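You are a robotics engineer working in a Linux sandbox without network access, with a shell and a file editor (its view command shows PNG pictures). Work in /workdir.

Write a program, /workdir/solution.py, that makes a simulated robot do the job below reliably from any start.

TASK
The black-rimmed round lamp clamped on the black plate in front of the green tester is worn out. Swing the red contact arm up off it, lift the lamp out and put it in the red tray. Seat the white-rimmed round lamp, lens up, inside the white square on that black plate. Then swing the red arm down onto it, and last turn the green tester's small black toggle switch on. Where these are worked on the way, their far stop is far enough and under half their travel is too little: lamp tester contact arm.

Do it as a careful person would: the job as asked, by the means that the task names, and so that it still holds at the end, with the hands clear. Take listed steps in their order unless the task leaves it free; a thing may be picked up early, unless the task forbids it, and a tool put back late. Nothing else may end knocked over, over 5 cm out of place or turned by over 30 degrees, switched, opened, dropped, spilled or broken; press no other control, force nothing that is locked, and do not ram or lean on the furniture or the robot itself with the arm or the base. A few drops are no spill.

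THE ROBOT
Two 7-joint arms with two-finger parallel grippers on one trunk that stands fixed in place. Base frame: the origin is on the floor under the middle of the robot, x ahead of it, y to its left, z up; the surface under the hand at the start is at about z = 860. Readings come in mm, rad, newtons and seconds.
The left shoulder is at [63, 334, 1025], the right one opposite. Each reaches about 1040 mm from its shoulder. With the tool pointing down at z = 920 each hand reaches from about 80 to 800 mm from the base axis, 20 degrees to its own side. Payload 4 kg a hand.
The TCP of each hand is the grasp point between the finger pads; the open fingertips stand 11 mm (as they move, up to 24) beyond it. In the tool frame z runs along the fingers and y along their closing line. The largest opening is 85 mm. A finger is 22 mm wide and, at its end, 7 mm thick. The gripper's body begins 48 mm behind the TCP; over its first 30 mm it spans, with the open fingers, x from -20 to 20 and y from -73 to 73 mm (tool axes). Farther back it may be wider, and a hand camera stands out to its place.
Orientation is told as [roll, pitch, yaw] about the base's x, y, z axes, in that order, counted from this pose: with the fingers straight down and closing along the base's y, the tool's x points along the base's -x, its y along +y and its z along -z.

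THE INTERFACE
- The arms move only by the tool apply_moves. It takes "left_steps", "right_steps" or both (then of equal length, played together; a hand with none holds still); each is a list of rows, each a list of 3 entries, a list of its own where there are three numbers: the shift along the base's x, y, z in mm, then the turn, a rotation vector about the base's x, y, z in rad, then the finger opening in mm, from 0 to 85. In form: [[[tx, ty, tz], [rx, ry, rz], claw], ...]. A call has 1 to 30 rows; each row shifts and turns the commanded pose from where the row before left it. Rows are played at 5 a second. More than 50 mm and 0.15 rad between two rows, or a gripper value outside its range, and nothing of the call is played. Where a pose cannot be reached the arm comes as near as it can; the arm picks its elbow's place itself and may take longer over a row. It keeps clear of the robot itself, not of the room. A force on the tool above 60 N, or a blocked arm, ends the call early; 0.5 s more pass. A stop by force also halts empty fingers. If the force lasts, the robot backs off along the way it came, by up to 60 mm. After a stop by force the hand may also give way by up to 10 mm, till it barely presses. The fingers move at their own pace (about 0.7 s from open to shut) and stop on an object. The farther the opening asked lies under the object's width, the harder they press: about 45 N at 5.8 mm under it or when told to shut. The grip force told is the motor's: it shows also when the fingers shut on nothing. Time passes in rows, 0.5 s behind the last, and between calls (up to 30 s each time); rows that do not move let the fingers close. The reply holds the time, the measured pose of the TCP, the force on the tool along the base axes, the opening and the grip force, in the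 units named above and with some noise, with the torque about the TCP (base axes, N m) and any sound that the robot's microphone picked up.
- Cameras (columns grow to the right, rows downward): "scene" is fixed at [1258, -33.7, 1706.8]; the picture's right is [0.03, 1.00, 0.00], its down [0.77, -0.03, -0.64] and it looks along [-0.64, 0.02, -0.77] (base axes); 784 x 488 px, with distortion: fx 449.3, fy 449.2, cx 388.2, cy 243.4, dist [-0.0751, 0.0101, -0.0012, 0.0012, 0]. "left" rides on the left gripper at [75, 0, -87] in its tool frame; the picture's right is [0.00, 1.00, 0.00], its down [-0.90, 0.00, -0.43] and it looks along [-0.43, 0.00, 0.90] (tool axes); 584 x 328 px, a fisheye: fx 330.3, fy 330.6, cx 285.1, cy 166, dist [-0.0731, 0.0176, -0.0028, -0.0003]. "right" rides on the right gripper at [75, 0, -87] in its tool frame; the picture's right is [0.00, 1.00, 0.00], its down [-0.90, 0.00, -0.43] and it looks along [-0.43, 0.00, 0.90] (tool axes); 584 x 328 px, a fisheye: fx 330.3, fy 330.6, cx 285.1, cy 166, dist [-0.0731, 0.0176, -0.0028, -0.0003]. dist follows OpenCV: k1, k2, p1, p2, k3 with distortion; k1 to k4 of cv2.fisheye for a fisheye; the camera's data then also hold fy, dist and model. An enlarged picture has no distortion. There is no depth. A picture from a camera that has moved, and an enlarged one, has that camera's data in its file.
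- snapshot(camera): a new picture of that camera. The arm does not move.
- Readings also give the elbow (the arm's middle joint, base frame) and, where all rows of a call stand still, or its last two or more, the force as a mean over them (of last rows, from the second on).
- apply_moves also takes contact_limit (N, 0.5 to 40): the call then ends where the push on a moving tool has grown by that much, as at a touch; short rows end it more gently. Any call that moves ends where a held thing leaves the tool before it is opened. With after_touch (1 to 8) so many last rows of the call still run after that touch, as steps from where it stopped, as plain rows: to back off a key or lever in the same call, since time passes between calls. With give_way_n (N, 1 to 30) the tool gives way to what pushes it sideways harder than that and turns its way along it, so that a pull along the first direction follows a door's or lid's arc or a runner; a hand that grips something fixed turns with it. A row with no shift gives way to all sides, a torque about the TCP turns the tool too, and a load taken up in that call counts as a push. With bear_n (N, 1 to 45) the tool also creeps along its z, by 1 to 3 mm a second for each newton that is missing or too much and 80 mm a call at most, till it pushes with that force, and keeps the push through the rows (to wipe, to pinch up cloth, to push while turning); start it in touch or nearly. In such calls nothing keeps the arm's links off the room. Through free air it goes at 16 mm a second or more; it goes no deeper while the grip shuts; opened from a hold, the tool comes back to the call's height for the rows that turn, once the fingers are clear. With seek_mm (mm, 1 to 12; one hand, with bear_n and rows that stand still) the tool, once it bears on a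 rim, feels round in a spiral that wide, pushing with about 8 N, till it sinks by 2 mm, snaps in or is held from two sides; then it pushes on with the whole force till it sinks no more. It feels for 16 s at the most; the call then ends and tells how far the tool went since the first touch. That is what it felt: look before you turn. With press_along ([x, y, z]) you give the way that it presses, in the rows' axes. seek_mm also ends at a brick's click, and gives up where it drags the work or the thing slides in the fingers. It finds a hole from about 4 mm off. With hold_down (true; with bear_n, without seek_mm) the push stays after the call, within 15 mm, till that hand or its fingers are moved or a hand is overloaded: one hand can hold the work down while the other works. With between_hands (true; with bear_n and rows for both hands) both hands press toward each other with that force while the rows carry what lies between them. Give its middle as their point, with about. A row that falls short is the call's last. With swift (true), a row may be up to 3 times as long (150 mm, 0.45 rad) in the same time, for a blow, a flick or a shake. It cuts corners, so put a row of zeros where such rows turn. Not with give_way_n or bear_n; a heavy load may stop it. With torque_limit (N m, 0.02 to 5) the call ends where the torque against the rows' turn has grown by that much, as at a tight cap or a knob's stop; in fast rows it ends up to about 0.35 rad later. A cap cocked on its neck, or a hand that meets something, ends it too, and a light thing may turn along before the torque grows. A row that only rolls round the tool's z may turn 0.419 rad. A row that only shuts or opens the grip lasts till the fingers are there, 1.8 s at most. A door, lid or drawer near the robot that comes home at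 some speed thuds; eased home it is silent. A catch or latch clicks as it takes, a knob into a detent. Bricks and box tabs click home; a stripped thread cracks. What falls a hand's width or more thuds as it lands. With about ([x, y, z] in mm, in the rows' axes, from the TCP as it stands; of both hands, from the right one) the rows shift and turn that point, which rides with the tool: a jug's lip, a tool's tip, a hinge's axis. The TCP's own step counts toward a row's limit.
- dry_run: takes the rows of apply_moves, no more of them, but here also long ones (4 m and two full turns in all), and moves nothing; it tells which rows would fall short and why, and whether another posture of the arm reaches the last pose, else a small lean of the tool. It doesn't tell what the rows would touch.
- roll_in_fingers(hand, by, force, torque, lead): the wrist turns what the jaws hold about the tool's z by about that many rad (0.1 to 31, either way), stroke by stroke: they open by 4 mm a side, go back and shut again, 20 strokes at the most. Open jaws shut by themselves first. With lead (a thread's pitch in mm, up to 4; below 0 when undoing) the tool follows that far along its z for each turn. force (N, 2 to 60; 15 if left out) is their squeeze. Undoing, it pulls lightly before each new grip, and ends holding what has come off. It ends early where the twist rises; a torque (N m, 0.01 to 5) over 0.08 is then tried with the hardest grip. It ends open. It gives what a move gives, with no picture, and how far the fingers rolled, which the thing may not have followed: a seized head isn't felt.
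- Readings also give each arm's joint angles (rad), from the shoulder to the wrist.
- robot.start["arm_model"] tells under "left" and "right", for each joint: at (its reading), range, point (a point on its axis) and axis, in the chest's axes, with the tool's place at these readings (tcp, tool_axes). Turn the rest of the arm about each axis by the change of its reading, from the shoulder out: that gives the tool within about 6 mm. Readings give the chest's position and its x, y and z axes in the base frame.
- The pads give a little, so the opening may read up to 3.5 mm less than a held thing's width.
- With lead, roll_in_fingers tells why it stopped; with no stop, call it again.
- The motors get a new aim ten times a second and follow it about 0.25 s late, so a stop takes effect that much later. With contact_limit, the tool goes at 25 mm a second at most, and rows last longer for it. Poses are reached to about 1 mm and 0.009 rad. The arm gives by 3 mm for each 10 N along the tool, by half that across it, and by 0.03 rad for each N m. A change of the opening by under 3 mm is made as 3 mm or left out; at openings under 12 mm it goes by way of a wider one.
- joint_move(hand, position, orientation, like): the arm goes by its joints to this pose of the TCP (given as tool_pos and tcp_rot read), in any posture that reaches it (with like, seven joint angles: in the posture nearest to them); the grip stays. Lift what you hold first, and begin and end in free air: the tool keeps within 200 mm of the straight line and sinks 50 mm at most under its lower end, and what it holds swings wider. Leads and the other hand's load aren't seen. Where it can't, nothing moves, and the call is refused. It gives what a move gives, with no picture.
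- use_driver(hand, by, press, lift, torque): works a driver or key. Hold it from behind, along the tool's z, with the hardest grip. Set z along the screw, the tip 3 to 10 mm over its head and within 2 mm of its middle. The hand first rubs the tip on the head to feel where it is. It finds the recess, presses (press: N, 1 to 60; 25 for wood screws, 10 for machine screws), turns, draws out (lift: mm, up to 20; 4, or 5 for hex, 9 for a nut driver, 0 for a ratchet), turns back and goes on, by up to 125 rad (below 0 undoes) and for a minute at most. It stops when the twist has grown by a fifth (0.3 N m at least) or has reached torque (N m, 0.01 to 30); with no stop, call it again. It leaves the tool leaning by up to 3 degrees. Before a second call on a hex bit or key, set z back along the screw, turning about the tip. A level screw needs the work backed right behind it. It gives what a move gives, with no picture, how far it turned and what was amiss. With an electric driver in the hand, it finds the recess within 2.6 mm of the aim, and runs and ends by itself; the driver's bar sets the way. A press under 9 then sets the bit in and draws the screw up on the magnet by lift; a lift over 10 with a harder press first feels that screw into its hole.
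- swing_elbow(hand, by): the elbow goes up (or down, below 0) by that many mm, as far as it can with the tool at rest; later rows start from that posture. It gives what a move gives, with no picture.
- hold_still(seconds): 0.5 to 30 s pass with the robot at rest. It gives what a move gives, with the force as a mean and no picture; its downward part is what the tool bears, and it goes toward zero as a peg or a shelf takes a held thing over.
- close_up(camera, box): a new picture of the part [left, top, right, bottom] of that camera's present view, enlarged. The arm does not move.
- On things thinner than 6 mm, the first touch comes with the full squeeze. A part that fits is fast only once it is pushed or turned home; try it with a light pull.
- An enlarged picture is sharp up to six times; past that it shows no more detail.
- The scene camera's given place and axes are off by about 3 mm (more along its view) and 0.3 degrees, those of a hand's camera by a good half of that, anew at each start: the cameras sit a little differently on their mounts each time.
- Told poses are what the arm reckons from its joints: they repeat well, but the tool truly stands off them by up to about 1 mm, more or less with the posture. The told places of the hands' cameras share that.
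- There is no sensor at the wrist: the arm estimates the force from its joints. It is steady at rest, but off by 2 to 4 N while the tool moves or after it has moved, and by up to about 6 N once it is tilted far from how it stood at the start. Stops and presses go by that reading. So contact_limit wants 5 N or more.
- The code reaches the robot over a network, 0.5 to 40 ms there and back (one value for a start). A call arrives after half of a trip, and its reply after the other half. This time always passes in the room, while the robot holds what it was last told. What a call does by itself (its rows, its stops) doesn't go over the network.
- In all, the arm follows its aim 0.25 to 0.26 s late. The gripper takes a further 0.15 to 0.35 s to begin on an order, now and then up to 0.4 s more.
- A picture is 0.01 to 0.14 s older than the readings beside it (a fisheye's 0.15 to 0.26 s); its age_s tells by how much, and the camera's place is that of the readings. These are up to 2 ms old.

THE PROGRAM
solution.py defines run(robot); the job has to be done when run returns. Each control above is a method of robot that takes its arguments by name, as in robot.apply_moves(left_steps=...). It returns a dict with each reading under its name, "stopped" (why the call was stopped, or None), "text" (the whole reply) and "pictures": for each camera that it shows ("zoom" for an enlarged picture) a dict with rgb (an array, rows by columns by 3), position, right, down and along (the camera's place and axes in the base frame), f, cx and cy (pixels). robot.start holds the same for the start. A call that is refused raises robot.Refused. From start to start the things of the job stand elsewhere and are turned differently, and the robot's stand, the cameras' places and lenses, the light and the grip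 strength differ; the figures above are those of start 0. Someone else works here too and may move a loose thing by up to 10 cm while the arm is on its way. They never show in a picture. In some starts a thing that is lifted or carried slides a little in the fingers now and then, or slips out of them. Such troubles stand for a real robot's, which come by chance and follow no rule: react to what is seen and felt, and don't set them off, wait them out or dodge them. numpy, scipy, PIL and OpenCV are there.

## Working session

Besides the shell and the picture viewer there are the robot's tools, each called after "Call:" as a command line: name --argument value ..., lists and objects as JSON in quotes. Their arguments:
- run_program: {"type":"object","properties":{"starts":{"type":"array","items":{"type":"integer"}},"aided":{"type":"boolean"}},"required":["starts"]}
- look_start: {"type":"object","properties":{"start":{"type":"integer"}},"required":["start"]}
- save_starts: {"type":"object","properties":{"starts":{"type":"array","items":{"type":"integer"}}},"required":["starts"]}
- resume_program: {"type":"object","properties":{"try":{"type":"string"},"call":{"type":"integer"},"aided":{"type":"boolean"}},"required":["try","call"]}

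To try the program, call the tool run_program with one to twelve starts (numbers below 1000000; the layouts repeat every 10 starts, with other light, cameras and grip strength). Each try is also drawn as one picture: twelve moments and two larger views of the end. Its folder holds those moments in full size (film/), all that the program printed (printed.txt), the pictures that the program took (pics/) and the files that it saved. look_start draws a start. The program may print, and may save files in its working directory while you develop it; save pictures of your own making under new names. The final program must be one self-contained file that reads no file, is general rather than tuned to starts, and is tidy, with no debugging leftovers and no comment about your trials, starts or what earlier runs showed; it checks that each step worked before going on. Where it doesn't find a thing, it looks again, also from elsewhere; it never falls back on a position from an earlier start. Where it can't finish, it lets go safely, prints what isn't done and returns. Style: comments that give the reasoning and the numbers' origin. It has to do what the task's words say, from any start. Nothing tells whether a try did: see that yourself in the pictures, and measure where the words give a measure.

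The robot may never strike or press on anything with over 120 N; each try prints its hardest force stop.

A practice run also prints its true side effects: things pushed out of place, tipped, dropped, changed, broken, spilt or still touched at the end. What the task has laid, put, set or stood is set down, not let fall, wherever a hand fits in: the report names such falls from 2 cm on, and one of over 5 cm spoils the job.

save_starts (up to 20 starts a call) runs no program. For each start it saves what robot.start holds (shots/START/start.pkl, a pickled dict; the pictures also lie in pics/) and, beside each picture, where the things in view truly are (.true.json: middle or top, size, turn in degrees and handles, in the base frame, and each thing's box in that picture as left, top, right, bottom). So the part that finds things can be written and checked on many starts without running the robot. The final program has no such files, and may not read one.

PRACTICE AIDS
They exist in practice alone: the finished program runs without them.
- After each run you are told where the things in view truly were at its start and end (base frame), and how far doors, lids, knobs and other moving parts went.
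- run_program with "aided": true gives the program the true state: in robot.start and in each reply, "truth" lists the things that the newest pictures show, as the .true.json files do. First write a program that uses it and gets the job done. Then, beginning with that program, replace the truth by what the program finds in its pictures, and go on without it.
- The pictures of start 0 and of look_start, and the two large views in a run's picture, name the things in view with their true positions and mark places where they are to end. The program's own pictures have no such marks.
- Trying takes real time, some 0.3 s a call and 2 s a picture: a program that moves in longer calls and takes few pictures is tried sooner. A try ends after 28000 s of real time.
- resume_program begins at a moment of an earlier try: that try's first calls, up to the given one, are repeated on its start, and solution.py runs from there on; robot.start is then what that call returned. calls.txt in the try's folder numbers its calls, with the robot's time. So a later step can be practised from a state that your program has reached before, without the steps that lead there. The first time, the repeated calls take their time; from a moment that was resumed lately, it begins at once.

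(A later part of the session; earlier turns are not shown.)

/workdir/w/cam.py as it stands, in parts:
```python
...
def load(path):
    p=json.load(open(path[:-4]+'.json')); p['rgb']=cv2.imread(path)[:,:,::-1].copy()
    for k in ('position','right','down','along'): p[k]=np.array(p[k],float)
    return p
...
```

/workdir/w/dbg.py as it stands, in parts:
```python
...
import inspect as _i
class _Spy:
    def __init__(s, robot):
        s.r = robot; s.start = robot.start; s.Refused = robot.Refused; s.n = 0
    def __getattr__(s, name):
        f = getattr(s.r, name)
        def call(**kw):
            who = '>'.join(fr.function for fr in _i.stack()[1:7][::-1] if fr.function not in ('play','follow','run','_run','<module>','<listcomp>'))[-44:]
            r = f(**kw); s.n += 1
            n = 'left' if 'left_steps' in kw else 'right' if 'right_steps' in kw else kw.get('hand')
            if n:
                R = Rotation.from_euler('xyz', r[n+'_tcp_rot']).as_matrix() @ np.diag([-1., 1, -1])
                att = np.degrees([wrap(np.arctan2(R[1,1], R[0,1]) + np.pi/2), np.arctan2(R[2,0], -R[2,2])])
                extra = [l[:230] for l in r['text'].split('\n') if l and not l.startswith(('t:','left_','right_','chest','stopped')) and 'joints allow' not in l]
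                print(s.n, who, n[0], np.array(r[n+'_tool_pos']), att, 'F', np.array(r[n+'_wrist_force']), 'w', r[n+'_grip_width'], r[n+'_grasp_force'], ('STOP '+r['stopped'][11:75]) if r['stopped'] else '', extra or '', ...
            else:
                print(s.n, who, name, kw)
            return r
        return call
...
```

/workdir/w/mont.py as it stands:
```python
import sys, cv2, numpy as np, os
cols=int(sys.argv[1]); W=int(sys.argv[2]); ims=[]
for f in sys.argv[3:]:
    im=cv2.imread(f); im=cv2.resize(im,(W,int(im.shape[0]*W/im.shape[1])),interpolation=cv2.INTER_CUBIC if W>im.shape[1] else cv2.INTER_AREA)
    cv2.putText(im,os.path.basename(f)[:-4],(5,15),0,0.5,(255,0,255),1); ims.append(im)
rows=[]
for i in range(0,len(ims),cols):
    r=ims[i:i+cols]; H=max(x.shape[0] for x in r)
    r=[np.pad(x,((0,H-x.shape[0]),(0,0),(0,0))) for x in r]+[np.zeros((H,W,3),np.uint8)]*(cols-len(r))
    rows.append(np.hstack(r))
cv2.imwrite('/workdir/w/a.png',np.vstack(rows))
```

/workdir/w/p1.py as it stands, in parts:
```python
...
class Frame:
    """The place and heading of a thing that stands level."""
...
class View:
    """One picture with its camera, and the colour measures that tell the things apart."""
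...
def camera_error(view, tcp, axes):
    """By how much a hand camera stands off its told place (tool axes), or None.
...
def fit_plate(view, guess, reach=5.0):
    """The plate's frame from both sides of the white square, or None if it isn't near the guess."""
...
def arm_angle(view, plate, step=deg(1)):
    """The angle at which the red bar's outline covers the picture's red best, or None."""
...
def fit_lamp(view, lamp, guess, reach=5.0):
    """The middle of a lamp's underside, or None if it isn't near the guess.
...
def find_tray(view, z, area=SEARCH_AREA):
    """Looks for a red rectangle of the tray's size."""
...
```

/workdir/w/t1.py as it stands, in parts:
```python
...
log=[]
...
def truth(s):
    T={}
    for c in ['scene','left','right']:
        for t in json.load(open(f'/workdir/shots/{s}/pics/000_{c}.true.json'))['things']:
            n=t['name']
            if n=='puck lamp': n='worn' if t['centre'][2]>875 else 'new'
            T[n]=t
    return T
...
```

Call:
run_program --starts '[0,1,2,3,4,8]' --aided true

```text
start 0: the program ran to its end; ended at 49 s after 31 calls; force stops 0; side effects: none; picture: runs/007_start0/film.png
truly, at the start (base frame, mm): lamp tester contact arm middle [536.0, -175.0, 911.0], turned to 88.0 degrees (shut 0.0, open 88.0); puck lamp middle [590.0, -175.0, 883.0], turned 180.0 degrees; reject tray middle [931.0, 94.0, 875.0], turned -20.0 degrees; puck lamp middle [616.0, 64.0, 865.0], turned 3.0 degrees; lamp tester nest top [590.0, -175.0, 878.0], turned 180.0 degrees; lamp tester switch middle [640.0, -250.0, 923.0], turned to -25.0 degrees (shut -25.0, open 25.0); pass tray middle [420.0, 53.0, 875.0], turned 180.0 degrees; lamp tester dial middle [494.0, -254.0, 920.0], turned to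 0.0 degrees (shut 0.0, open 180.0)
truly, at the end (base frame, mm): lamp tester contact arm middle [536.0, -175.0, 911.0], turned to 88.0 degrees (shut 0.0, open 88.0); puck lamp middle [590.0, -175.0, 883.0], turned 180.0 degrees; reject tray middle [931.0, 94.0, 875.0], turned -20.0 degrees; puck lamp middle [616.0, 64.0, 865.0], turned 3.0 degrees; lamp tester nest top [590.0, -175.0, 878.0], turned 180.0 degrees; lamp tester switch middle [640.0, -250.0, 923.0], turned to -25.0 degrees (shut -25.0, open 25.0); lamp tester dial middle [494.0, -254.0, 920.0], turned to 0.0 degrees (shut 0.0, open 180.0); pass tray middle [420.0, 53.0, 875.0], turned 180.0 degrees; fuse test key middle [830.0, -225.0, 927.0], slid to -0.0 (shut 0.0, open 5.0)
truly, parts that move: lamp tester contact arm turns from 0 (shut) to 88 (open) degrees: 88 at the start, 88 to 88 on the way, 88 at the end; lamp tester switch turns from -25 (shut) to 25 (open) degrees: -25 at the start, -25 to -25 on the way, -25 at the end; lamp tester dial turns from 0 (shut) to 180 (open) degrees: 0 at the start, 0 to 0 on the way, 0 at the end; fuse test key slides from 0 (shut) to 5 (open) mm: -0 at the start, -0 to -0 on the way, -0 at the end
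16, 1.644, 0.03]
3 look_at>settle>go r [ 584.4 -174.6 1030.4] [-0.  -0.1] F [-1.5 -0.2  1. ] w 85.1 0.1   
4 look_at>settle>rest r [ 584.1 -174.8 1030.6] [-0.  -0.1] F [-1.4 -0.4  0.8] w 85.1 0.1   
5 _run_code>look_at>view snapshot {'camera': 'right'}
6 park>rise>go r [ 584.1 -174.8 1030.6] [-0.  -0.1] F [-1.4 -0.3  0.7] w 85.1 0.0   
7 _run_module_as_main>_run_code>park r [ 462.4 -304.  1150.2] [ 4.4 -0. ] F [-0.5  0.5  0.2] w 85.1 0.1   [0.094, 0.215, 0.049, 1.281, -0.014, 1.646, 0.028]
8 look_at>settle>go l [ 590.4 -105.  1030.8] [-89.9  40. ] F [ 0.9 -2.8  1.1] w 85.1 0.2   
9 look_at>settle>rest l [ 590.3 -104.6 1030.7] [-89.8  40. ] F [-0.1 -3.1  1.4] w 85.1 0.0   
10 _run_code>look_at>view snapshot {'camera': 'left'}
11 settle>go l [ 590.9 -171.5  948.2] [-89.8  40. ] F [ 2.2 -1.4  1.3] w 85.1 0.0   
12 settle>rest l [ 590.4 -171.   948.6] [-89.8  40. ] F [ 1.6 -1.8  0.8] w 85.1 0.1   
13 _run_module_as_main>_run_code>view snapshot {'camera': 'left'}
14 look_at>rise>go l [ 590.  -102.5 1030.1] [-89.8  40. ] F [ 1.1 -1.6  0.9] w 85.1 0.1   
15 look_at>settle>go l [ 549.3   96.7 1030.8] [-26.   40.2] F [0.5 2.1 1.5] w 85.1 0.1   
16 look_at>settle>rest l [ 549.7   96.4 1030.6] [-26.   40.1] F [0.8 0.5 1.6] w 85.1 0.0   
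17 _run_code>look_at>view snapshot {'camera': 'left'}
18 settle>go l [613.   65.7 905.3] [-25.6  39.9] F [ 1.7 -0.9  2.9] w 85.1 0.1   
19 settle>rest l [612.7  66.1 906. ] [-25.6  40. ] F [ 2.4 -0.8  2.7] w 85.1 0.0   
20 settle>go l [612.7  64.9 904.9] [-26.1  39.8] F [ 1.4 -0.8  0.1] w 85.1 0.1   
21 settle>rest l [612.7  65.  904.8] [-26.1  39.8] F [ 1.4 -0.8  0.1] w 85.1 0.0   
22 _run_module_as_main>_run_code>view snapshot {'camera': 'left'}
23 look_at>rise>go l [ 518.9  111.6 1029.6] [-26.2  40.2] F [2.7 0.  0.7] w 85.1 0.0   
24 look_at>settle>go l [ 862.5  113.2 1029. ] [-15.7  40.1] F [ 2.1 -1.1 -0.3] w 85.1 0.1   
25 look_at>settle>rest l [ 862.   112.9 1029.3] [-15.7  40.2] F [ 1.2 -1.5  0.6] w 85.1 0.1   
26 _run_code>look_at>view snapshot {'camera': 'left'}
27 settle>go l [863.7 113.  927.7] [-15.7  40.2] F [2.5 0.  2.1] w 85.1 0.0   
28 settle>rest l [863.7 112.8 926.7] [-15.7  40.2] F [2.1 0.4 1.3] w 85.1 0.1   
29 _run_module_as_main>_run_code>view snapshot {'camera': 'left'}
30 park>rise>go l [ 780.4  135.9 1029.8] [-15.7  40.1] F [ 2.3 -0.1  0.9] w 85.1 0.1   
31 _run_module_as_main>_run_code>park l [ 462.6  304.1 1150.1] [-4.6  0.1] F [-0.5 -0.2  2.2] w 85.1 0.1   [0.127, 0.211, 0.089, 1.285, -0.017, 1.644, 0.037]

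start 1: the program ran to its end; ended at 50 s after 30 calls; force stops 0; side effects: none; picture: runs/007_start1/film.png
truly, at the start (base frame, mm): lamp tester contact arm middle [536.0, -125.0, 911.0], turned to 88.0 degrees (shut 0.0, open 88.0); puck lamp middle [590.0, -125.0, 883.0], turned 180.0 degrees; reject tray middle [924.0, 39.0, 875.0], turned 169.0 degrees; puck lamp middle [672.0, 28.0, 865.0], turned 137.0 degrees; lamp tester nest top [590.0, -125.0, 878.0], turned 180.0 degrees; lamp tester switch middle [640.0, -200.0, 923.0], turned to -25.0 degrees (shut -25.0, open 25.0); lamp tester dial middle [494.0, -204.0, 920.0], turned to 0.0 degrees (shut 0.0, open 180.0); pass tray middle [420.0, 4.0, 875.0], turned 180.0 degrees
truly, at the end (base frame, mm): lamp tester contact arm middle [536.0, -125.0, 911.0], turned to 88.0 degrees (shut 0.0, open 88.0); puck lamp middle [590.0, -125.0, 883.0], turned 180.0 degrees; reject tray middle [924.0, 39.0, 875.0], turned 169.0 degrees; puck lamp middle [672.0, 28.0, 865.0], turned 137.0 degrees; lamp tester nest top [590.0, -125.0, 878.0], turned 180.0 degrees; lamp tester switch middle [640.0, -200.0, 923.0], turned to -25.0 degrees (shut -25.0, open 25.0); lamp tester dial middle [494.0, -204.0, 920.0], turned to 0.0 degrees (shut 0.0, open 180.0); pass tray middle [420.0, 4.0, 875.0], turned 180.0 degrees; fuse test key middle [830.0, -175.0, 927.0], slid to -0.0 (shut 0.0, open 5.0)
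truly, parts that move: lamp tester contact arm turns from 0 (shut) to 88 (open) degrees: 88 at the start, 88 to 88 on the way, 88 at the end; lamp tester switch turns from -25 (shut) to 25 (open) degrees: -25 at the start, -25 to -25 on the way, -25 at the end; lamp tester dial turns from 0 (shut) to 180 (open) degrees: 0 at the start, 0 to 0 on the way, 0 at the end; fuse test key slides from 0 (shut) to 5 (open) mm: -0 at the start, -0 to -0 on the way, -0 at the end; hot air dial turns from 0 (shut) to 140 (open) degrees: 0 at the start, 0 to 0 on the way, 0 at the end
 [-0.2 -2.  -0.2] w 85.2 0.0   [0.101, 0.215, 0.054, 1.281, -0.014, 1.646, 0.024]
3 look_at>settle>go r [ 584.3 -125.1 1031. ] [ 0.1 -0.3] F [ 1.   0.2 -0.1] w 85.2 0.0   
4 look_at>settle>rest r [ 584.5 -124.8 1029.9] [ 0.1 -0.3] F [ 1.9 -0.8 -0.1] w 85.2 0.1   
5 _run_code>look_at>view snapshot {'camera': 'right'}
6 _run_module_as_main>_run_code>park r [ 463.  -304.2 1150.2] [4. 0.] F [ 1.7 -1.2  2.2] w 85.2 0.1   [0.087, 0.215, 0.037, 1.279, -0.007, 1.648, 0.017]
7 look_at>settle>go l [ 591.   -54.7 1030.5] [-90.   39.9] F [-0.7  1.3  0.8] w 85.2 0.0   
8 look_at>settle>rest l [ 590.5  -54.6 1030.5] [-89.8  39.9] F [0.  1.9 0.2] w 85.2 0.1   
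9 _run_code>look_at>view snapshot {'camera': 'left'}
10 settle>go l [ 590.2 -122.   948.2] [-90.   39.9] F [-0.9  1.6  0.6] w 85.2 0.0   
11 settle>rest l [ 590.  -121.7  948.6] [-89.8  39.9] F [-0.7  1.6  0.6] w 85.2 0.1   
12 _run_module_as_main>_run_code>view snapshot {'camera': 'left'}
13 look_at>rise>go l [ 590.2  -52.9 1030.5] [-89.8  39.9] F [-0.9  1.3 -0.6] w 85.2 0.1   
14 look_at>settle>go l [ 606.6   60.7 1030.8] [-26.3  39.8] F [-0.6  0.1  1.4] w 85.2 0.0   
15 look_at>settle>rest l [ 606.7   60.6 1030.3] [-26.3  39.8] F [-0.4  0.3  1.7] w 85.2 0.0   
16 _run_code>look_at>view snapshot {'camera': 'left'}
17 settle>go l [669.7  28.9 905.4] [-26.3  39.8] F [-1.4 -0.3 -0.7] w 85.2 0.0   
18 settle>rest l [669.4  29.  905.4] [-26.3  39.8] F [-1.4 -0.3 -0.6] w 85.2 0.0   
19 _run_module_as_main>_run_code>view snapshot {'camera': 'left'}
20 look_at>rise>go l [ 575.4   75.7 1031.1] [-26.3  39.8] F [-0.6 -0.3  2. ] w 85.2 0.1   
21 look_at>settle>go l [ 857.4   61.3 1030.4] [-18.7  39.6] F [-0.6 -1.2 -0.5] w 85.2 0.0   
22 look_at>settle>rest l [ 857.4   61.5 1030.7] [-18.7  39.8] F [-1.  -1.5 -0.5] w 85.2 0.1   
23 look_at>settle>go l [ 856.6   61.1 1030.1] [-19.1  40.2] F [-1.2 -2.3  0.2] w 85.2 0.1   
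24 look_at>settle>rest l [ 856.8   61.8 1029.4] [-19.  40.] F [-1.7 -1.7  1.1] w 85.2 0.0   
25 _run_code>look_at>view snapshot {'camera': 'left'}
26 settle>go l [858.   61.7 926.8] [-19.  40.] F [-1.5 -0.4  0.1] w 85.2 0.0   
27 settle>rest l [858.   61.6 927.2] [-19.  40.] F [-1.2 -0.9  0.1] w 85.2 0.1   
28 _run_module_as_main>_run_code>view snapshot {'camera': 'left'}
29 park>rise>go l [ 776.1   89.6 1030.1] [-19.  40.] F [-0.9 -0.1  1.9] w 85.2 0.0   
30 _run_module_as_main>_run_code>park l [ 462.3  304.8 1150.5] [-4.3  0.2] F [ 0.2 -3.   1.8] w 85.2 0.0   [0.113, 0.211, 0.072, 1.285, -0.016, 1.644, 0.03]

start 2: the program ran to its end; ended at 50 s after 30 calls; force stops 0; side effects: none; picture: runs/007_start2/film.png
truly, at the start (base frame, mm): lamp tester contact arm middle [486.0, -75.0, 911.0], turned to 88.0 degrees (shut 0.0, open 88.0); puck lamp middle [540.0, -75.0, 883.0], turned 180.0 degrees; reject tray middle [810.0, 258.0, 875.0], turned -177.0 degrees; puck lamp middle [602.0, 53.0, 865.0], turned 167.0 degrees; lamp tester nest top [540.0, -75.0, 878.0], turned 180.0 degrees; lamp tester switch middle [590.0, -150.0, 923.0], turned to -25.0 degrees (shut -25.0, open 25.0); pass tray middle [370.0, 218.0, 875.0], turned 180.0 degrees; lamp tester dial middle [444.0, -154.0, 920.0], turned to 0.0 degrees (shut 0.0, open 180.0); fuse middle [770.0, 150.0, 862.0], turned 172.0 degrees
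truly, at the end (base frame, mm): lamp tester contact arm middle [486.0, -75.0, 911.0], turned to 88.0 degrees (shut 0.0, open 88.0); puck lamp middle [540.0, -75.0, 883.0], turned 180.0 degrees; reject tray middle [810.0, 258.0, 875.0], turned -177.0 degrees; puck lamp middle [602.0, 53.0, 865.0], turned 167.0 degrees; lamp tester nest top [540.0, -75.0, 878.0], turned 180.0 degrees; lamp tester switch middle [590.0, -150.0, 923.0], turned to -25.0 degrees (shut -25.0, open 25.0); lamp tester dial middle [444.0, -154.0, 920.0], turned to 0.0 degrees (shut 0.0, open 180.0); pass tray middle [370.0, 218.0, 875.0], turned 180.0 degrees; fuse test key middle [780.0, -125.0, 927.0], slid to -0.0 (shut 0.0, open 5.0); fuse middle [770.0, 150.0, 862.0], turned 172.0 degrees
truly, parts that move: lamp tester contact arm turns from 0 (shut) to 88 (open) degrees: 88 at the start, 88 to 88 on the way, 88 at the end; lamp tester switch turns from -25 (shut) to 25 (open) degrees: -25 at the start, -25 to -25 on the way, -25 at the end; lamp tester dial turns from 0 (shut) to 180 (open) degrees: 0 at the start, 0 to 0 on the way, 0 at the end; fuse test key slides from 0 (shut) to 5 (open) mm: -0 at the start, -0 to -0 on the way, -0 at the end
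4 -0.1] F [ 0.6 -0.3 -0.5] w 85.1 0.0   [0.086, 0.218, 0.035, 1.278, -0.009, 1.649, 0.023]
3 look_at>settle>go r [ 533.9  -74.4 1029.6] [-0.3  0.1] F [ 0.1 -0.2  0.4] w 85.1 0.0   
4 look_at>settle>rest r [ 533.4  -75.3 1030.1] [-0.2  0. ] F [-0.9 -0.4 -0.3] w 85.1 0.1   
5 _run_code>look_at>view snapshot {'camera': 'right'}
6 _run_module_as_main>_run_code>park r [ 463.  -304.6 1149.9] [ 4.1 -0.1] F [-1.8  1.6 -1.7] w 85.1 0.1   [0.068, 0.218, 0.012, 1.278, -0.005, 1.649, 0.016]
7 look_at>settle>go l [ 540.6   -5.  1030.1] [-89.7  40.1] F [ 0.9  0.2 -0.2] w 85.1 0.0   
8 look_at>settle>rest l [ 541.3   -3.9 1030.2] [-89.5  40.1] F [-0.3  0.6 -0.7] w 85.1 0.2   
9 look_at>settle>go l [ 540.    -5.1 1029.6] [-90.3  39.8] F [0.9 0.  0.5] w 85.1 0.0   
10 look_at>settle>rest l [ 539.6   -5.3 1029.7] [-90.2  39.9] F [0.8 0.1 0.4] w 85.1 0.1   
11 _run_code>look_at>view snapshot {'camera': 'left'}
12 settle>go l [539.9 -72.1 948.5] [-90.3  39.9] F [ 1.6  0.9 -0.4] w 85.1 0.1   
13 settle>rest l [539.6 -71.8 948.2] [-90.2  39.9] F [1.8 0.7 0.1] w 85.1 0.0   
14 _run_module_as_main>_run_code>view snapshot {'camera': 'left'}
15 look_at>rise>go l [ 539.4   -2.6 1030.8] [-90.2  39.9] F [ 1.1 -0.3  0.2] w 85.1 0.0   
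16 look_at>settle>go l [ 535.9   87.6 1030.3] [-27.8  39.9] F [ 0.8 -0.9 -0.9] w 85.1 0.2   
17 look_at>settle>rest l [ 536.1   87.6 1030.2] [-27.9  39.9] F [ 0.7 -0.8 -0.5] w 85.1 0.0   
18 _run_code>look_at>view snapshot {'camera': 'left'}
19 settle>go l [598.7  54.8 904.9] [-27.8  39.8] F [ 0.3 -0.2 -0.9] w 85.1 0.1   
20 settle>rest l [598.2  54.7 905.3] [-27.8  39.9] F [ 1.6  0.4 -0.3] w 85.1 0.0   
21 _run_module_as_main>_run_code>view snapshot {'camera': 'left'}
22 look_at>rise>go l [ 504.4  103.5 1030.5] [-27.8  40. ] F [ 0.5 -0.7 -1.1] w 85.1 0.0   
23 look_at>settle>go l [ 739.1  265.1 1031.3] [-6.2 40. ] F [ 1.9 -0.3 -1.4] w 85.1 0.1   
24 look_at>settle>rest l [ 739.   265.2 1030.8] [-6.2 39.9] F [ 1.9 -0.3 -1.4] w 85.1 0.0   
25 _run_code>look_at>view snapshot {'camera': 'left'}
26 settle>go l [740.4 265.7 927. ] [-6.2 39.9] F [ 1.5  0.5 -0.4] w 85.1 0.1   
27 settle>rest l [740.4 265.8 927.3] [-6.2 39.9] F [ 1.5  0.6 -0.5] w 85.1 0.1   
28 _run_module_as_main>_run_code>view snapshot {'camera': 'left'}
29 park>rise>go l [ 653.6  274.7 1030.5] [-6.1 40. ] F [ 1.7 -0.1 -0.9] w 85.1 0.0   
30 _run_module_as_main>_run_code>park l [ 462.9  304.  1149.5] [-4.4  0. ] F [-0.5 -0.4 -0.1] w 85.1 0.2   [0.134, 0.213, 0.098, 1.285, -0.021, 1.644, 0.037]

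start 3: the program ran to its end; ended at 53 s after 32 calls; force stops 0; side effects: none; picture: runs/007_start3/film.png
truly, at the start (base frame, mm): lamp tester contact arm middle [486.0, -75.0, 911.0], turned to 88.0 degrees (shut 0.0, open 88.0); puck lamp middle [540.0, -75.0, 883.0], turned 180.0 degrees; reject tray middle [743.0, 196.0, 875.0], turned -147.0 degrees; puck lamp middle [582.0, 153.0, 865.0], turned -5.0 degrees; lamp tester nest top [540.0, -75.0, 878.0], turned 180.0 degrees; lamp tester switch middle [590.0, -150.0, 923.0], turned to -25.0 degrees (shut -25.0, open 25.0); pass tray middle [370.0, 142.0, 875.0], turned 180.0 degrees; lamp tester dial middle [444.0, -154.0, 920.0], turned to 0.0 degrees (shut 0.0, open 180.0); fuse middle [770.0, 74.0, 862.0], turned 172.0 degrees
truly, at the end (base frame, mm): lamp tester contact arm middle [486.0, -75.0, 911.0], turned to 88.0 degrees (shut 0.0, open 88.0); puck lamp middle [540.0, -75.0, 883.0], turned 180.0 degrees; reject tray middle [743.0, 196.0, 875.0], turned -147.0 degrees; puck lamp middle [582.0, 153.0, 865.0], turned -5.0 degrees; lamp tester nest top [540.0, -75.0, 878.0], turned 180.0 degrees; lamp tester switch middle [590.0, -150.0, 923.0], turned to -25.0 degrees (shut -25.0, open 25.0); lamp tester dial middle [444.0, -154.0, 920.0], turned to 0.0 degrees (shut 0.0, open 180.0); pass tray middle [370.0, 142.0, 875.0], turned 180.0 degrees; fuse test key middle [780.0, -125.0, 927.0], slid to -0.0 (shut 0.0, open 5.0)
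truly, parts that move: lamp tester contact arm turns from 0 (shut) to 88 (open) degrees: 88 at the start, 88 to 88 on the way, 88 at the end; lamp tester switch turns from -25 (shut) to 25 (open) degrees: -25 at the start, -25 to -25 on the way, -25 at the end; lamp tester dial turns from 0 (shut) to 180 (open) degrees: 0 at the start, 0 to 0 on the way, 0 at the end; fuse test key slides from 0 (shut) to 5 (open) mm: -0 at the start, -0 to -0 on the way, -0 at the end
t r [ 534.4  -75.5 1031.1] [-0.2 -0.3] F [-0.5 -1.4 -1.2] w 85.1 0.0   
5 look_at>settle>go r [ 533.8  -74.6 1029.1] [-0.2  0.1] F [-0.2 -1.5  0. ] w 85.1 0.0   
6 look_at>settle>rest r [ 533.7  -74.8 1029.2] [-0.2  0.1] F [-0.1 -1.4  0. ] w 85.1 0.1   
7 _run_code>look_at>view snapshot {'camera': 'right'}
8 _run_module_as_main>_run_code>park r [ 462.5 -303.9 1149.9] [4.1 0.1] F [ 0.9 -0.4 -1.8] w 85.1 0.1   [0.084, 0.213, 0.028, 1.283, -0.005, 1.644, 0.016]
9 look_at>settle>go l [ 539.3   -5.9 1029.9] [-90.   39.9] F [-2.2 -0.9  0.1] w 85.1 0.0   
10 look_at>settle>rest l [ 539.3   -5.4 1030.4] [-89.8  40. ] F [-2.2 -0.5  0. ] w 85.1 0.1   
11 look_at>settle>go l [ 540.1   -4.6 1030.4] [-89.8  40.3] F [-1.9 -0.3 -0.7] w 85.1 0.0   
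12 look_at>settle>rest l [ 540.1   -4.6 1030.5] [-89.8  40.3] F [-1.8 -0.4 -0.5] w 85.1 0.0   
13 _run_code>look_at>view snapshot {'camera': 'left'}
14 settle>go l [540.7 -71.7 947.8] [-90.1  40.1] F [-1.8 -0.1  0.1] w 85.1 0.1   
15 settle>rest l [540.6 -71.5 948.3] [-90.1  40.2] F [-1.1  0.5  0.2] w 85.1 0.0   
16 _run_module_as_main>_run_code>view snapshot {'camera': 'left'}
17 look_at>rise>go l [ 540.    -2.8 1029.8] [-89.9  40.2] F [-1.5 -1.6 -0.1] w 85.1 0.1   
18 look_at>settle>go l [ 511.8  177.1 1030.1] [-19.3  40.2] F [-1.4 -0.8  0.1] w 85.1 0.1   
19 look_at>settle>rest l [ 512.2  177.2 1030.1] [-19.2  40.2] F [-1.1 -1.   0.2] w 85.1 0.0   
20 _run_code>look_at>view snapshot {'camera': 'left'}
21 settle>go l [579.1 153.5 904.3] [-19.3  40.1] F [-0.5 -0.9  0. ] w 85.1 0.1   
22 settle>rest l [578.7 153.9 905. ] [-19.3  40.2] F [-0.6 -0.8  0.2] w 85.1 0.0   
23 _run_module_as_main>_run_code>view snapshot {'camera': 'left'}
24 look_at>rise>go l [ 479.7  188.6 1030.3] [-19.2  40.2] F [-0.6 -1.8  0.2] w 85.1 0.0   
25 look_at>settle>go l [ 673.3  209.8 1030.3] [-11.6  40. ] F [-0.9 -0.4 -0.1] w 85.1 0.0   
26 look_at>settle>rest l [ 673.5  210.  1029.8] [-11.6  40. ] F [-1.2 -0.5 -0.1] w 85.1 0.1   
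27 _run_code>look_at>view snapshot {'camera': 'left'}
28 settle>go l [674.1 209.9 928.3] [-11.6  40.2] F [-1.8 -1.  -0.2] w 85.1 0.0   
29 settle>rest l [674.4 209.8 926.8] [-11.6  40. ] F [-1.8 -1.6  0.5] w 85.1 0.1   
30 _run_module_as_main>_run_code>view snapshot {'camera': 'left'}
31 park>rise>go l [ 589.3  227.  1030.7] [-11.5  40.1] F [-0.6 -1.8  0.3] w 85.1 0.1   
32 _run_module_as_main>_run_code>park l [ 463.3  304.4 1149.7] [-4.   0.2] F [-1.3 -1.  -0.2] w 85.1 0.1   [0.108, 0.213, 0.063, 1.283, -0.012, 1.642, 0.023]

start 4: the program ran to its end; ended at 54 s after 37 calls; force stops 0; side effects: none; picture: runs/007_start4/film.png
truly, at the start (base frame, mm): lamp tester contact arm middle [486.0, -175.0, 911.0], turned to 88.0 degrees (shut 0.0, open 88.0); puck lamp middle [540.0, -175.0, 883.0], turned 180.0 degrees; reject tray middle [795.0, 109.0, 875.0], turned -22.0 degrees; puck lamp middle [594.0, -58.0, 865.0], turned -133.0 degrees; lamp tester nest top [540.0, -175.0, 878.0], turned 180.0 degrees; lamp tester switch middle [590.0, -250.0, 923.0], turned to -25.0 degrees (shut -25.0, open 25.0); pass tray middle [370.0, 72.0, 875.0], turned 180.0 degrees; lamp tester dial middle [444.0, -254.0, 920.0], turned to 0.0 degrees (shut 0.0, open 180.0); fuse middle [770.0, 4.0, 862.0], turned 172.0 degrees
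truly, at the end (base frame, mm): lamp tester contact arm middle [486.0, -175.0, 911.0], turned to 88.0 degrees (shut 0.0, open 88.0); puck lamp middle [540.0, -175.0, 883.0], turned 180.0 degrees; reject tray middle [795.0, 109.0, 875.0], turned -22.0 degrees; puck lamp middle [594.0, -58.0, 865.0], turned -133.0 degrees; lamp tester nest top [540.0, -175.0, 878.0], turned 180.0 degrees; lamp tester switch middle [590.0, -250.0, 923.0], turned to -25.0 degrees (shut -25.0, open 25.0); lamp tester dial middle [444.0, -254.0, 920.0], turned to 0.0 degrees (shut 0.0, open 180.0); pass tray middle [370.0, 72.0, 875.0], turned 180.0 degrees; fuse test key middle [780.0, -225.0, 927.0], slid to -0.0 (shut 0.0, open 5.0)
truly, parts that move: lamp tester contact arm turns from 0 (shut) to 88 (open) degrees: 88 at the start, 88 to 88 on the way, 88 at the end; lamp tester switch turns from -25 (shut) to 25 (open) degrees: -25 at the start, -25 to -25 on the way, -25 at the end; lamp tester dial turns from 0 (shut) to 180 (open) degrees: 0 at the start, 0 to 0 on the way, 0 at the end; fuse test key slides from 0 (shut) to 5 (open) mm: -0 at the start, -0 to -0 on the way, -0 at the end
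1030.5] [-90.1  40. ] F [-0.1  1.   0.9] w 85.3 0.0   
9 look_at>settle>rest l [ 539.7 -105.7 1030.1] [-90.  40.] F [-0.1  1.1  0.9] w 85.3 0.1   
10 look_at>settle>go l [ 540.1 -104.2 1030.3] [-89.9  40. ] F [ 1.1  1.9 -0.6] w 85.3 0.0   
11 look_at>settle>rest l [ 540.1 -104.2 1030.2] [-90.  40.] F [ 0.4  1.5 -0.4] w 85.3 0.0   
12 _run_code>look_at>view snapshot {'camera': 'left'}
13 settle>go l [ 539.8 -171.   948.2] [-90.  40.] F [1.1 1.3 0.6] w 85.3 0.0   
14 settle>rest l [ 539.6 -171.5  948.3] [-90.  40.] F [0.8 1.3 0.6] w 85.3 0.1   
15 _run_module_as_main>_run_code>view snapshot {'camera': 'left'}
16 look_at>rise>go l [ 539.6 -102.5 1030.6] [-89.9  40. ] F [1.3 2.1 0.1] w 85.3 0.1   
17 look_at>settle>go l [ 534.   -14.7 1030.9] [-36.3  40.2] F [2.2 1.7 1.3] w 85.3 0.1   
18 look_at>settle>rest l [ 534.   -14.9 1030.5] [-36.4  40.1] F [2.2 1.7 1.3] w 85.3 0.0   
19 look_at>settle>go l [ 534.9  -13.6 1029.3] [-36.4  40.1] F [2.3 0.7 1.7] w 85.3 0.0   
20 look_at>settle>rest l [ 534.9  -13.7 1029.5] [-36.4  40.1] F [2.4 0.7 1.8] w 85.3 0.0   
21 _run_code>look_at>view snapshot {'camera': 'left'}
22 settle>go l [591.8 -55.5 905.5] [-36.4  39.8] F [1.  1.8 1.1] w 85.3 0.0   
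23 settle>rest l [591.4 -55.6 905. ] [-36.5  39.8] F [1.4 1.4 1.2] w 85.3 0.1   
24 _run_module_as_main>_run_code>view snapshot {'camera': 'left'}
25 look_at>rise>go l [ 506.6    7.5 1030.7] [-36.5  39.9] F [2.  2.2 0.9] w 85.3 0.1   
26 look_at>settle>go l [ 727.9  130.5 1029.5] [-17.3  39.6] F [ 0.6  2.5 -0.6] w 85.3 0.0   
27 look_at>settle>rest l [ 727.8  130.5 1029.8] [-17.1  39.9] F [ 1.   2.8 -0.6] w 85.3 0.0   
28 look_at>settle>go l [ 726.9  129.8 1029.9] [-17.1  39.9] F [ 1.3  2.6 -0.3] w 85.3 0.0   
29 look_at>settle>rest l [ 726.9  129.8 1029.9] [-17.1  39.9] F [ 1.3  2.6 -0.3] w 85.3 0.0   
30 _run_code>look_at>view snapshot {'camera': 'left'}
31 settle>go l [728.2 129.7 928. ] [-17.1  40. ] F [ 1.   1.  -0.1] w 85.3 0.1   
32 settle>rest l [728.1 129.5 928. ] [-17.1  39.9] F [1.1 0.9 0. ] w 85.3 0.0   
33 settle>go l [727.8 129.3 925.8] [-17.1  40.2] F [1.3 2.7 0.1] w 85.3 0.1   
34 settle>rest l [727.9 129.3 926.3] [-17.1  40.2] F [1.3 2.6 0.1] w 85.3 0.0   
35 _run_module_as_main>_run_code>view snapshot {'camera': 'left'}
36 park>rise>go l [ 644.4  154.6 1029.5] [-17.2  40.3] F [ 0.6  3.2 -0.9] w 85.3 0.1   
37 _run_module_as_main>_run_code>park l [ 462.9  304.3 1150.5] [-4.4  0.1] F [-0.2  1.9 -0.6] w 85.3 0.0   [0.119, 0.213, 0.077, 1.281, -0.017, 1.646, 0.033]

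start 8: the program ran to its end; ended at 48 s after 30 calls; force stops 0; side effects: none; picture: runs/007_start8/film.png
truly, at the start (base frame, mm): lamp tester contact arm middle [486.0, -75.0, 911.0], turned to 88.0 degrees (shut 0.0, open 88.0); puck lamp middle [540.0, -75.0, 883.0], turned 180.0 degrees; reject tray middle [829.0, 130.0, 875.0], turned 112.0 degrees; puck lamp middle [595.0, 60.0, 865.0], turned 146.0 degrees; lamp tester nest top [540.0, -75.0, 878.0], turned 180.0 degrees; lamp tester switch middle [590.0, -150.0, 923.0], turned to -25.0 degrees (shut -25.0, open 25.0); pass tray middle [370.0, 64.0, 875.0], turned 180.0 degrees; lamp tester dial middle [444.0, -154.0, 920.0], turned to 0.0 degrees (shut 0.0, open 180.0); fuse middle [770.0, -4.0, 862.0], turned 172.0 degrees
truly, at the end (base frame, mm): lamp tester contact arm middle [486.0, -75.0, 911.0], turned to 88.0 degrees (shut 0.0, open 88.0); puck lamp middle [540.0, -75.0, 883.0], turned 180.0 degrees; reject tray middle [829.0, 130.0, 875.0], turned 112.0 degrees; puck lamp middle [595.0, 60.0, 865.0], turned 146.0 degrees; lamp tester nest top [540.0, -75.0, 878.0], turned 180.0 degrees; lamp tester switch middle [590.0, -150.0, 923.0], turned to -25.0 degrees (shut -25.0, open 25.0); lamp tester dial middle [444.0, -154.0, 920.0], turned to 0.0 degrees (shut 0.0, open 180.0); pass tray middle [370.0, 64.0, 875.0], turned 180.0 degrees; fuse test key middle [780.0, -125.0, 927.0], slid to -0.0 (shut 0.0, open 5.0)
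truly, parts that move: lamp tester contact arm turns from 0 (shut) to 88 (open) degrees: 88 at the start, 88 to 88 on the way, 88 at the end; lamp tester switch turns from -25 (shut) to 25 (open) degrees: -25 at the start, -25 to -25 on the way, -25 at the end; lamp tester dial turns from 0 (shut) to 180 (open) degrees: 0 at the start, 0 to 0 on the way, 0 at the end; fuse test key slides from 0 (shut) to 5 (open) mm: -0 at the start, -0 to -0 on the way, -0 at the end; hot air dial turns from 0 (shut) to 140 (open) degrees: 0 at the start, 0 to 0 on the way, 0 at the end
-0.2] F [-0.5  0.6 -0.5] w 85.1 0.0   [0.136, 0.218, 0.103, 1.276, -0.023, 1.653, 0.04]
3 look_at>settle>go r [ 533.5  -73.4 1029.2] [-0.2  0.3] F [-0.1  1.1  0.3] w 85.1 0.0   
4 look_at>settle>rest r [ 533.3  -74.5 1029.1] [-0.2  0.3] F [0.  0.8 0.4] w 85.1 0.0   
5 look_at>settle>go r [ 534.8  -75.4 1030. ] [-0.2 -0.3] F [ 0.3  1.7 -0.8] w 85.1 0.0   
6 look_at>settle>rest r [ 534.5  -74.9 1030.5] [-0.1 -0.1] F [-0.5  1.2 -0.5] w 85.1 0.1   
7 _run_code>look_at>view snapshot {'camera': 'right'}
8 _run_module_as_main>_run_code>park r [ 463. -304. 1150.] [4.3 0. ] F [ 0.5  0.4 -1.1] w 85.1 0.0   [0.079, 0.216, 0.024, 1.278, -0.007, 1.648, 0.019]
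9 look_at>settle>go l [ 539.4   -4.4 1030.6] [-89.9  40.2] F [-1.5  1.8  1.8] w 85.1 0.1   
10 look_at>settle>rest l [ 539.5   -4.5 1030.6] [-89.7  40.2] F [-2.4  0.1  1.9] w 85.1 0.1   
11 _run_code>look_at>view snapshot {'camera': 'left'}
12 settle>go l [540.1 -71.6 947.7] [-89.9  40.2] F [-0.2  0.3  0.1] w 85.1 0.1   
13 settle>rest l [540.  -71.2 948.2] [-89.8  40.2] F [0.4 0.8 0.9] w 85.1 0.1   
14 _run_module_as_main>_run_code>view snapshot {'camera': 'left'}
15 look_at>rise>go l [ 539.8   -2.2 1030.6] [-89.8  40.2] F [-1.5  1.7  2.8] w 85.1 0.1   
16 look_at>settle>go l [ 529.    94.5 1031.2] [-27.2  40.2] F [-1.2 -0.6  1.8] w 85.1 0.0   
17 look_at>settle>rest l [ 529.    94.  1030.4] [-27.2  40.1] F [-1.3 -0.6  1.8] w 85.1 0.1   
18 _run_code>look_at>view snapshot {'camera': 'left'}
19 settle>go l [591.8  61.8 905.6] [-27.1  40.1] F [-0.9  1.1  2. ] w 85.1 0.1   
20 settle>rest l [591.5  62.1 905.7] [-27.2  40.1] F [-1.4  1.8  1.5] w 85.1 0.0   
21 _run_module_as_main>_run_code>view snapshot {'camera': 'left'}
22 look_at>rise>go l [ 497.7  109.5 1031. ] [-27.1  40.2] F [-0.2 -1.1  2.4] w 85.1 0.1   
23 look_at>settle>go l [ 760.4  148.6 1030.1] [-14.8  40.3] F [-1.2  1.   2.2] w 85.1 0.0   
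24 look_at>settle>rest l [ 760.2  148.3 1030.6] [-14.9  40.4] F [-1.2 -0.4  2. ] w 85.1 0.1   
25 _run_code>look_at>view snapshot {'camera': 'left'}
26 settle>go l [760.8 148.7 927.1] [-14.8  40. ] F [ 1.9 -0.2  3.2] w 85.1 0.0   
27 settle>rest l [760.9 148.5 927.5] [-14.8  40. ] F [ 1.9 -0.3  3.2] w 85.1 0.1   
28 _run_module_as_main>_run_code>view snapshot {'camera': 'left'}
29 park>rise>go l [ 677.4  170.7 1030.7] [-14.9  40.1] F [-1.1  1.2  0.6] w 85.1 0.0   
30 _run_module_as_main>_run_code>park l [ 462.9  304.3 1150.1] [-4.3 -0.1] F [-1.1 -0.2  1.6] w 85.1 0.0   [0.112, 0.215, 0.07, 1.281, -0.016, 1.648, 0.028]
```

```bash
cd /workdir/w; sed -i 's/print(s.n, who, n\[0\]/_log(s.n, who, n[0]/; s/print(s.n, who, name, kw)/_log(s.n, who, name, kw)/' dbg.py
python3 - <<'E'
s=open('/workdir/w/dbg.py').read()
s=s.replace("class _Spy:","""_f = open('log.txt', 'w')
_print = print
def _log(*a):
    _print(*a, file=_f, flush=True)
def print(*a):
    _print(*a); _log('##', *a)
class _Spy:""")
open('/workdir/w/dbg.py','w').write(s)
E
cat > t3.py <<'E'
from t1 import *
from cam import load
import glob
def tool(pic):
    M=np.column_stack([pic['right'],pic['down'],pic['along']])
    c,s=0.9029,0.4299
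    return M@np.array([[0,-c,-s],[1,0,0],[0,-s,c]]).T
def sets():
  for s in (0,1,2,3,4,8):
    d=pickle.load(open(f'/workdir/shots/{s}/start.pkl','rb')); T=truth(s); err={}
    for h in ('left','right'):
        R=Rot.from_euler('xyz',d[h+'_tcp_rot']).as_matrix()@np.diag([-1,1,-1.])
        err[h]=S.camera_error(S.View(d['pictures'][h]),np.array(d[h+'_tool_pos']),R)
    fs=[f for f in sorted(glob.glob(f'/workdir/runs/007_start{s}/pics/*.png')) if '000_' not in f]
    vs=[]; e2=[]
    for f in fs:
        pic=load(f); h=f[:-4].split('_')[-1]; A=tool(pic)
        e2.append(S.camera_error(S.View(pic),pic['position']-A@[75,0,-87],A))
        vs.append(S.View(pic,A@err[h]))
    log.clear()
    yield s,T,err,e2,vs
if __name__=='__main__':
  for s,T,err,e2,vs in sets():
    print(s,err['right'],e2[0],'|',err['left'],*e2[1:])
    N=np.array(T['lamp tester nest']['top']); W=np.array(T['new']['centre'])-[0,0,5.5]; out=[]
    for v in vs[:3]:
        p=S.fit_plate(v,S.Frame(*(N+[2,-2,1]),0.02),5); g=S.fit_lamp(v,S.WORN,N+[1,1,1])
        out+=['P',p and np.r_[p.origin-N,np.degrees(p.yaw)],'w',g if g is None else g-N]
        if v is vs[0]: out+=[np.degrees(S.arm_angle(v,p)).round()]
    print('  ',*out,log); log.clear(); out=[]
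    for v in vs[3:5]:
        g=S.fit_lamp(v,S.NEW,W+[1,1,1]); out+=['n',g if g is None else g-W]
    for v in vs[5:]:
        y=S.find_tray(v,860.); out+=['T',y and np.r_[y.origin[:2]-T['reject tray']['centre'][:2],(np.degrees(y.yaw)-T['reject tray']['yaw']+90)%180-90]]
    print('  ',*out,log); log.clear()
E
python3 t3.py; python3 mont.py 3 520 $(ls ../runs/007_start4/pics/*.png | grep -v 000_) $(ls ../runs/007_start3/pics/*.png | grep -v 000_ | sed -n '3p;5p')
```

```text
0 [ 0.2  0.1 -0.5] None | [ 1.   2.5 -0.1] [ 1.3  2.5 -0.1] [ 1.4  2.5 -0.2] [ 1.4  2.5 -0.2] [ 1.4  2.5 -0.2] [ 1.3  2.5 -0.2] [ 1.4  2.5 -0.2]
   P [-1.2  1.5  2.4  0.1] w [-3.2  1.4 -5.8] 4.0 P [ 1.  -1.3  3.3  0.1] w [ 1.  -2.7 -3. ] P [ 0.2 -0.7  3.5  0. ] w [ 0.3 -0.9 -3.7] [0.75, 0.9, 0.92, 0.88, 0.65, 0.88]
   n [ 2.1 -0.8 -5.7] n [ 0.7 -0.5 -6.1] T [ 1.2 -0.5  0.6] T [ 0.5 -0.6  0.5] [1.0, 0.99, 1.0, 1.0]
1 [-0.5  0.8 -1.8] None | [-0.4  1.1  2. ] [-0.4  0.8  1.7] [-0.4  0.7  1.7] [-0.5  0.8  1.8] [-0.4  0.7  1.7] [-0.5  0.7  1.7] [-0.4  0.7  1.7]
   P [ 1.9 -1.7  1.7 -0.1] w [-0.3 -1.8 -7.5] 4.0 P [ 0.4 -1.1  3.1 -0.1] w [ 0.5 -3.3 -5.6] P [-0.2 -1.5  2.9  0.1] w [-0.1 -1.6 -3.9] [0.75, 0.9, 0.95, 0.88, 0.66, 0.88]
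   n [ 2.2 -0.9 -7.1] n [ 0.8 -0.7 -6.4] T [ 0.9 -0.9  0.4] T [ 0.8 -1.2  0.5] [1.0, 0.99, 1.0, 0.97]
2 [ 1.8 -1.   0.9] None | [-1.1  0.2  2.5] [-1.5  0.5  2.1] [-1.4  0.5  2.1] [-1.5  0.5  2.1] [-1.4  0.5  2.1] [-1.5  0.5  2.1] [-1.4  0.5  2.1]
   P [3.6 0.7 2.4 0.1] w [ 1.9  0.7 -5.4] 5.0 P [ 1.5 -0.5  2.8 -0. ] w [ 1.7 -2.4 -4.7] P [ 1.  -0.5  2.5 -0.1] w [ 1.  -0.8 -4.1] [0.9, 0.9, 0.95, 0.88, 0.71, 0.88]
   n [ 3.7 -0.1 -6.6] n [ 1.8  0.2 -6.4] T [2.2 0.9 0. ] T [ 1.8  0.3 -0.1] [1.0, 0.99, 1.0, 0.91]
3 [-1.8  0.7  3. ] None | [0.4 0.8 2. ] [ 0.7 -0.1  1.6] [ 0.8 -0.1  1.6] [ 0.7 -0.   1.7] [ 0.7 -0.1  1.6] [ 0.7 -0.1  1.7] [ 0.7 -0.1  1.6]
   P [ 0.3 -2.3  2.2 -0.3] w [-1.1 -2.3 -4.9] 5.0 P [-2.1 -2.2  1.1 -0.3] w [-2.1 -4.  -5.9] P [-2.  -1.7  1.7 -0.2] w [-2.  -2.  -4.7] [0.75, 0.9, 0.93, 0.88, 0.69, 0.89]
   n [ 0.4 -2.8 -8.6] n [-0.8 -2.2 -7.8] T [-1.3 -3.3 -0.2] T [-1.  -3.  -0.3] [1.0, 1.0, 1.0, 1.0]
4 [-2.7  0.3  0.7] None | [-0.9 -0.5  0.2] [-0.4 -0.7 -0.3] [-0.3 -0.7 -0.4] [-0.5 -0.7 -0.2] [-0.4 -0.7 -0.3] [-0.5 -0.7 -0.2] [-0.5 -0.7 -0.1]
   P [-1.7 -0.   2.5  0.1] w [-3.4  0.1 -6.3] 4.0 P [ 0.7 -0.3  2.8 -0.2] w [ 0.8 -2.  -4.4] P [0.2 0.  2.6 0. ] w [ 0.2 -0.2 -3.7] [0.84, 0.9, 0.95, 0.88, 0.81, 0.89]
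   n [ 2.1 -0.7 -6.6] n [ 0.5 -0.3 -6.8] T [ 0.2 -0.2 -0.1] T [ 0.3 -0.3  0.1] [0.96, 1.0, 1.0, 1.0]
8 [1.1 1.4 1. ] [ 4.5  3.1 -2.1] | [ 0.4 -0.4  0.2] [ 0.8 -0.3 -0.4] [ 0.7 -0.4 -0.5] [ 0.7 -0.3 -0.3] [ 0.7 -0.3 -0.4] [ 0.7 -0.4 -0.4] [ 0.7 -0.3 -0.5]
   P [-1.7  0.3  0.8  0. ] w [-3.6  0.2 -7.8] 3.0 P [ 0.3 -0.6  1.5 -0.1] w [ 0.3 -2.4 -4.9] P [ 0.3 -0.4  2.8 -0.1] w [ 0.3 -0.7 -4.5] [0.81, 0.9, 0.82, 0.88, 0.6, 0.88]
   n [ 2.4 -0.3 -6. ] n [ 0.8 -0.2 -6.6] T [ 0.9 -0.2 -0.2] T [ 0.9 -0.5 -0.3] [0.99, 1.0, 1.0, 1.0]
```

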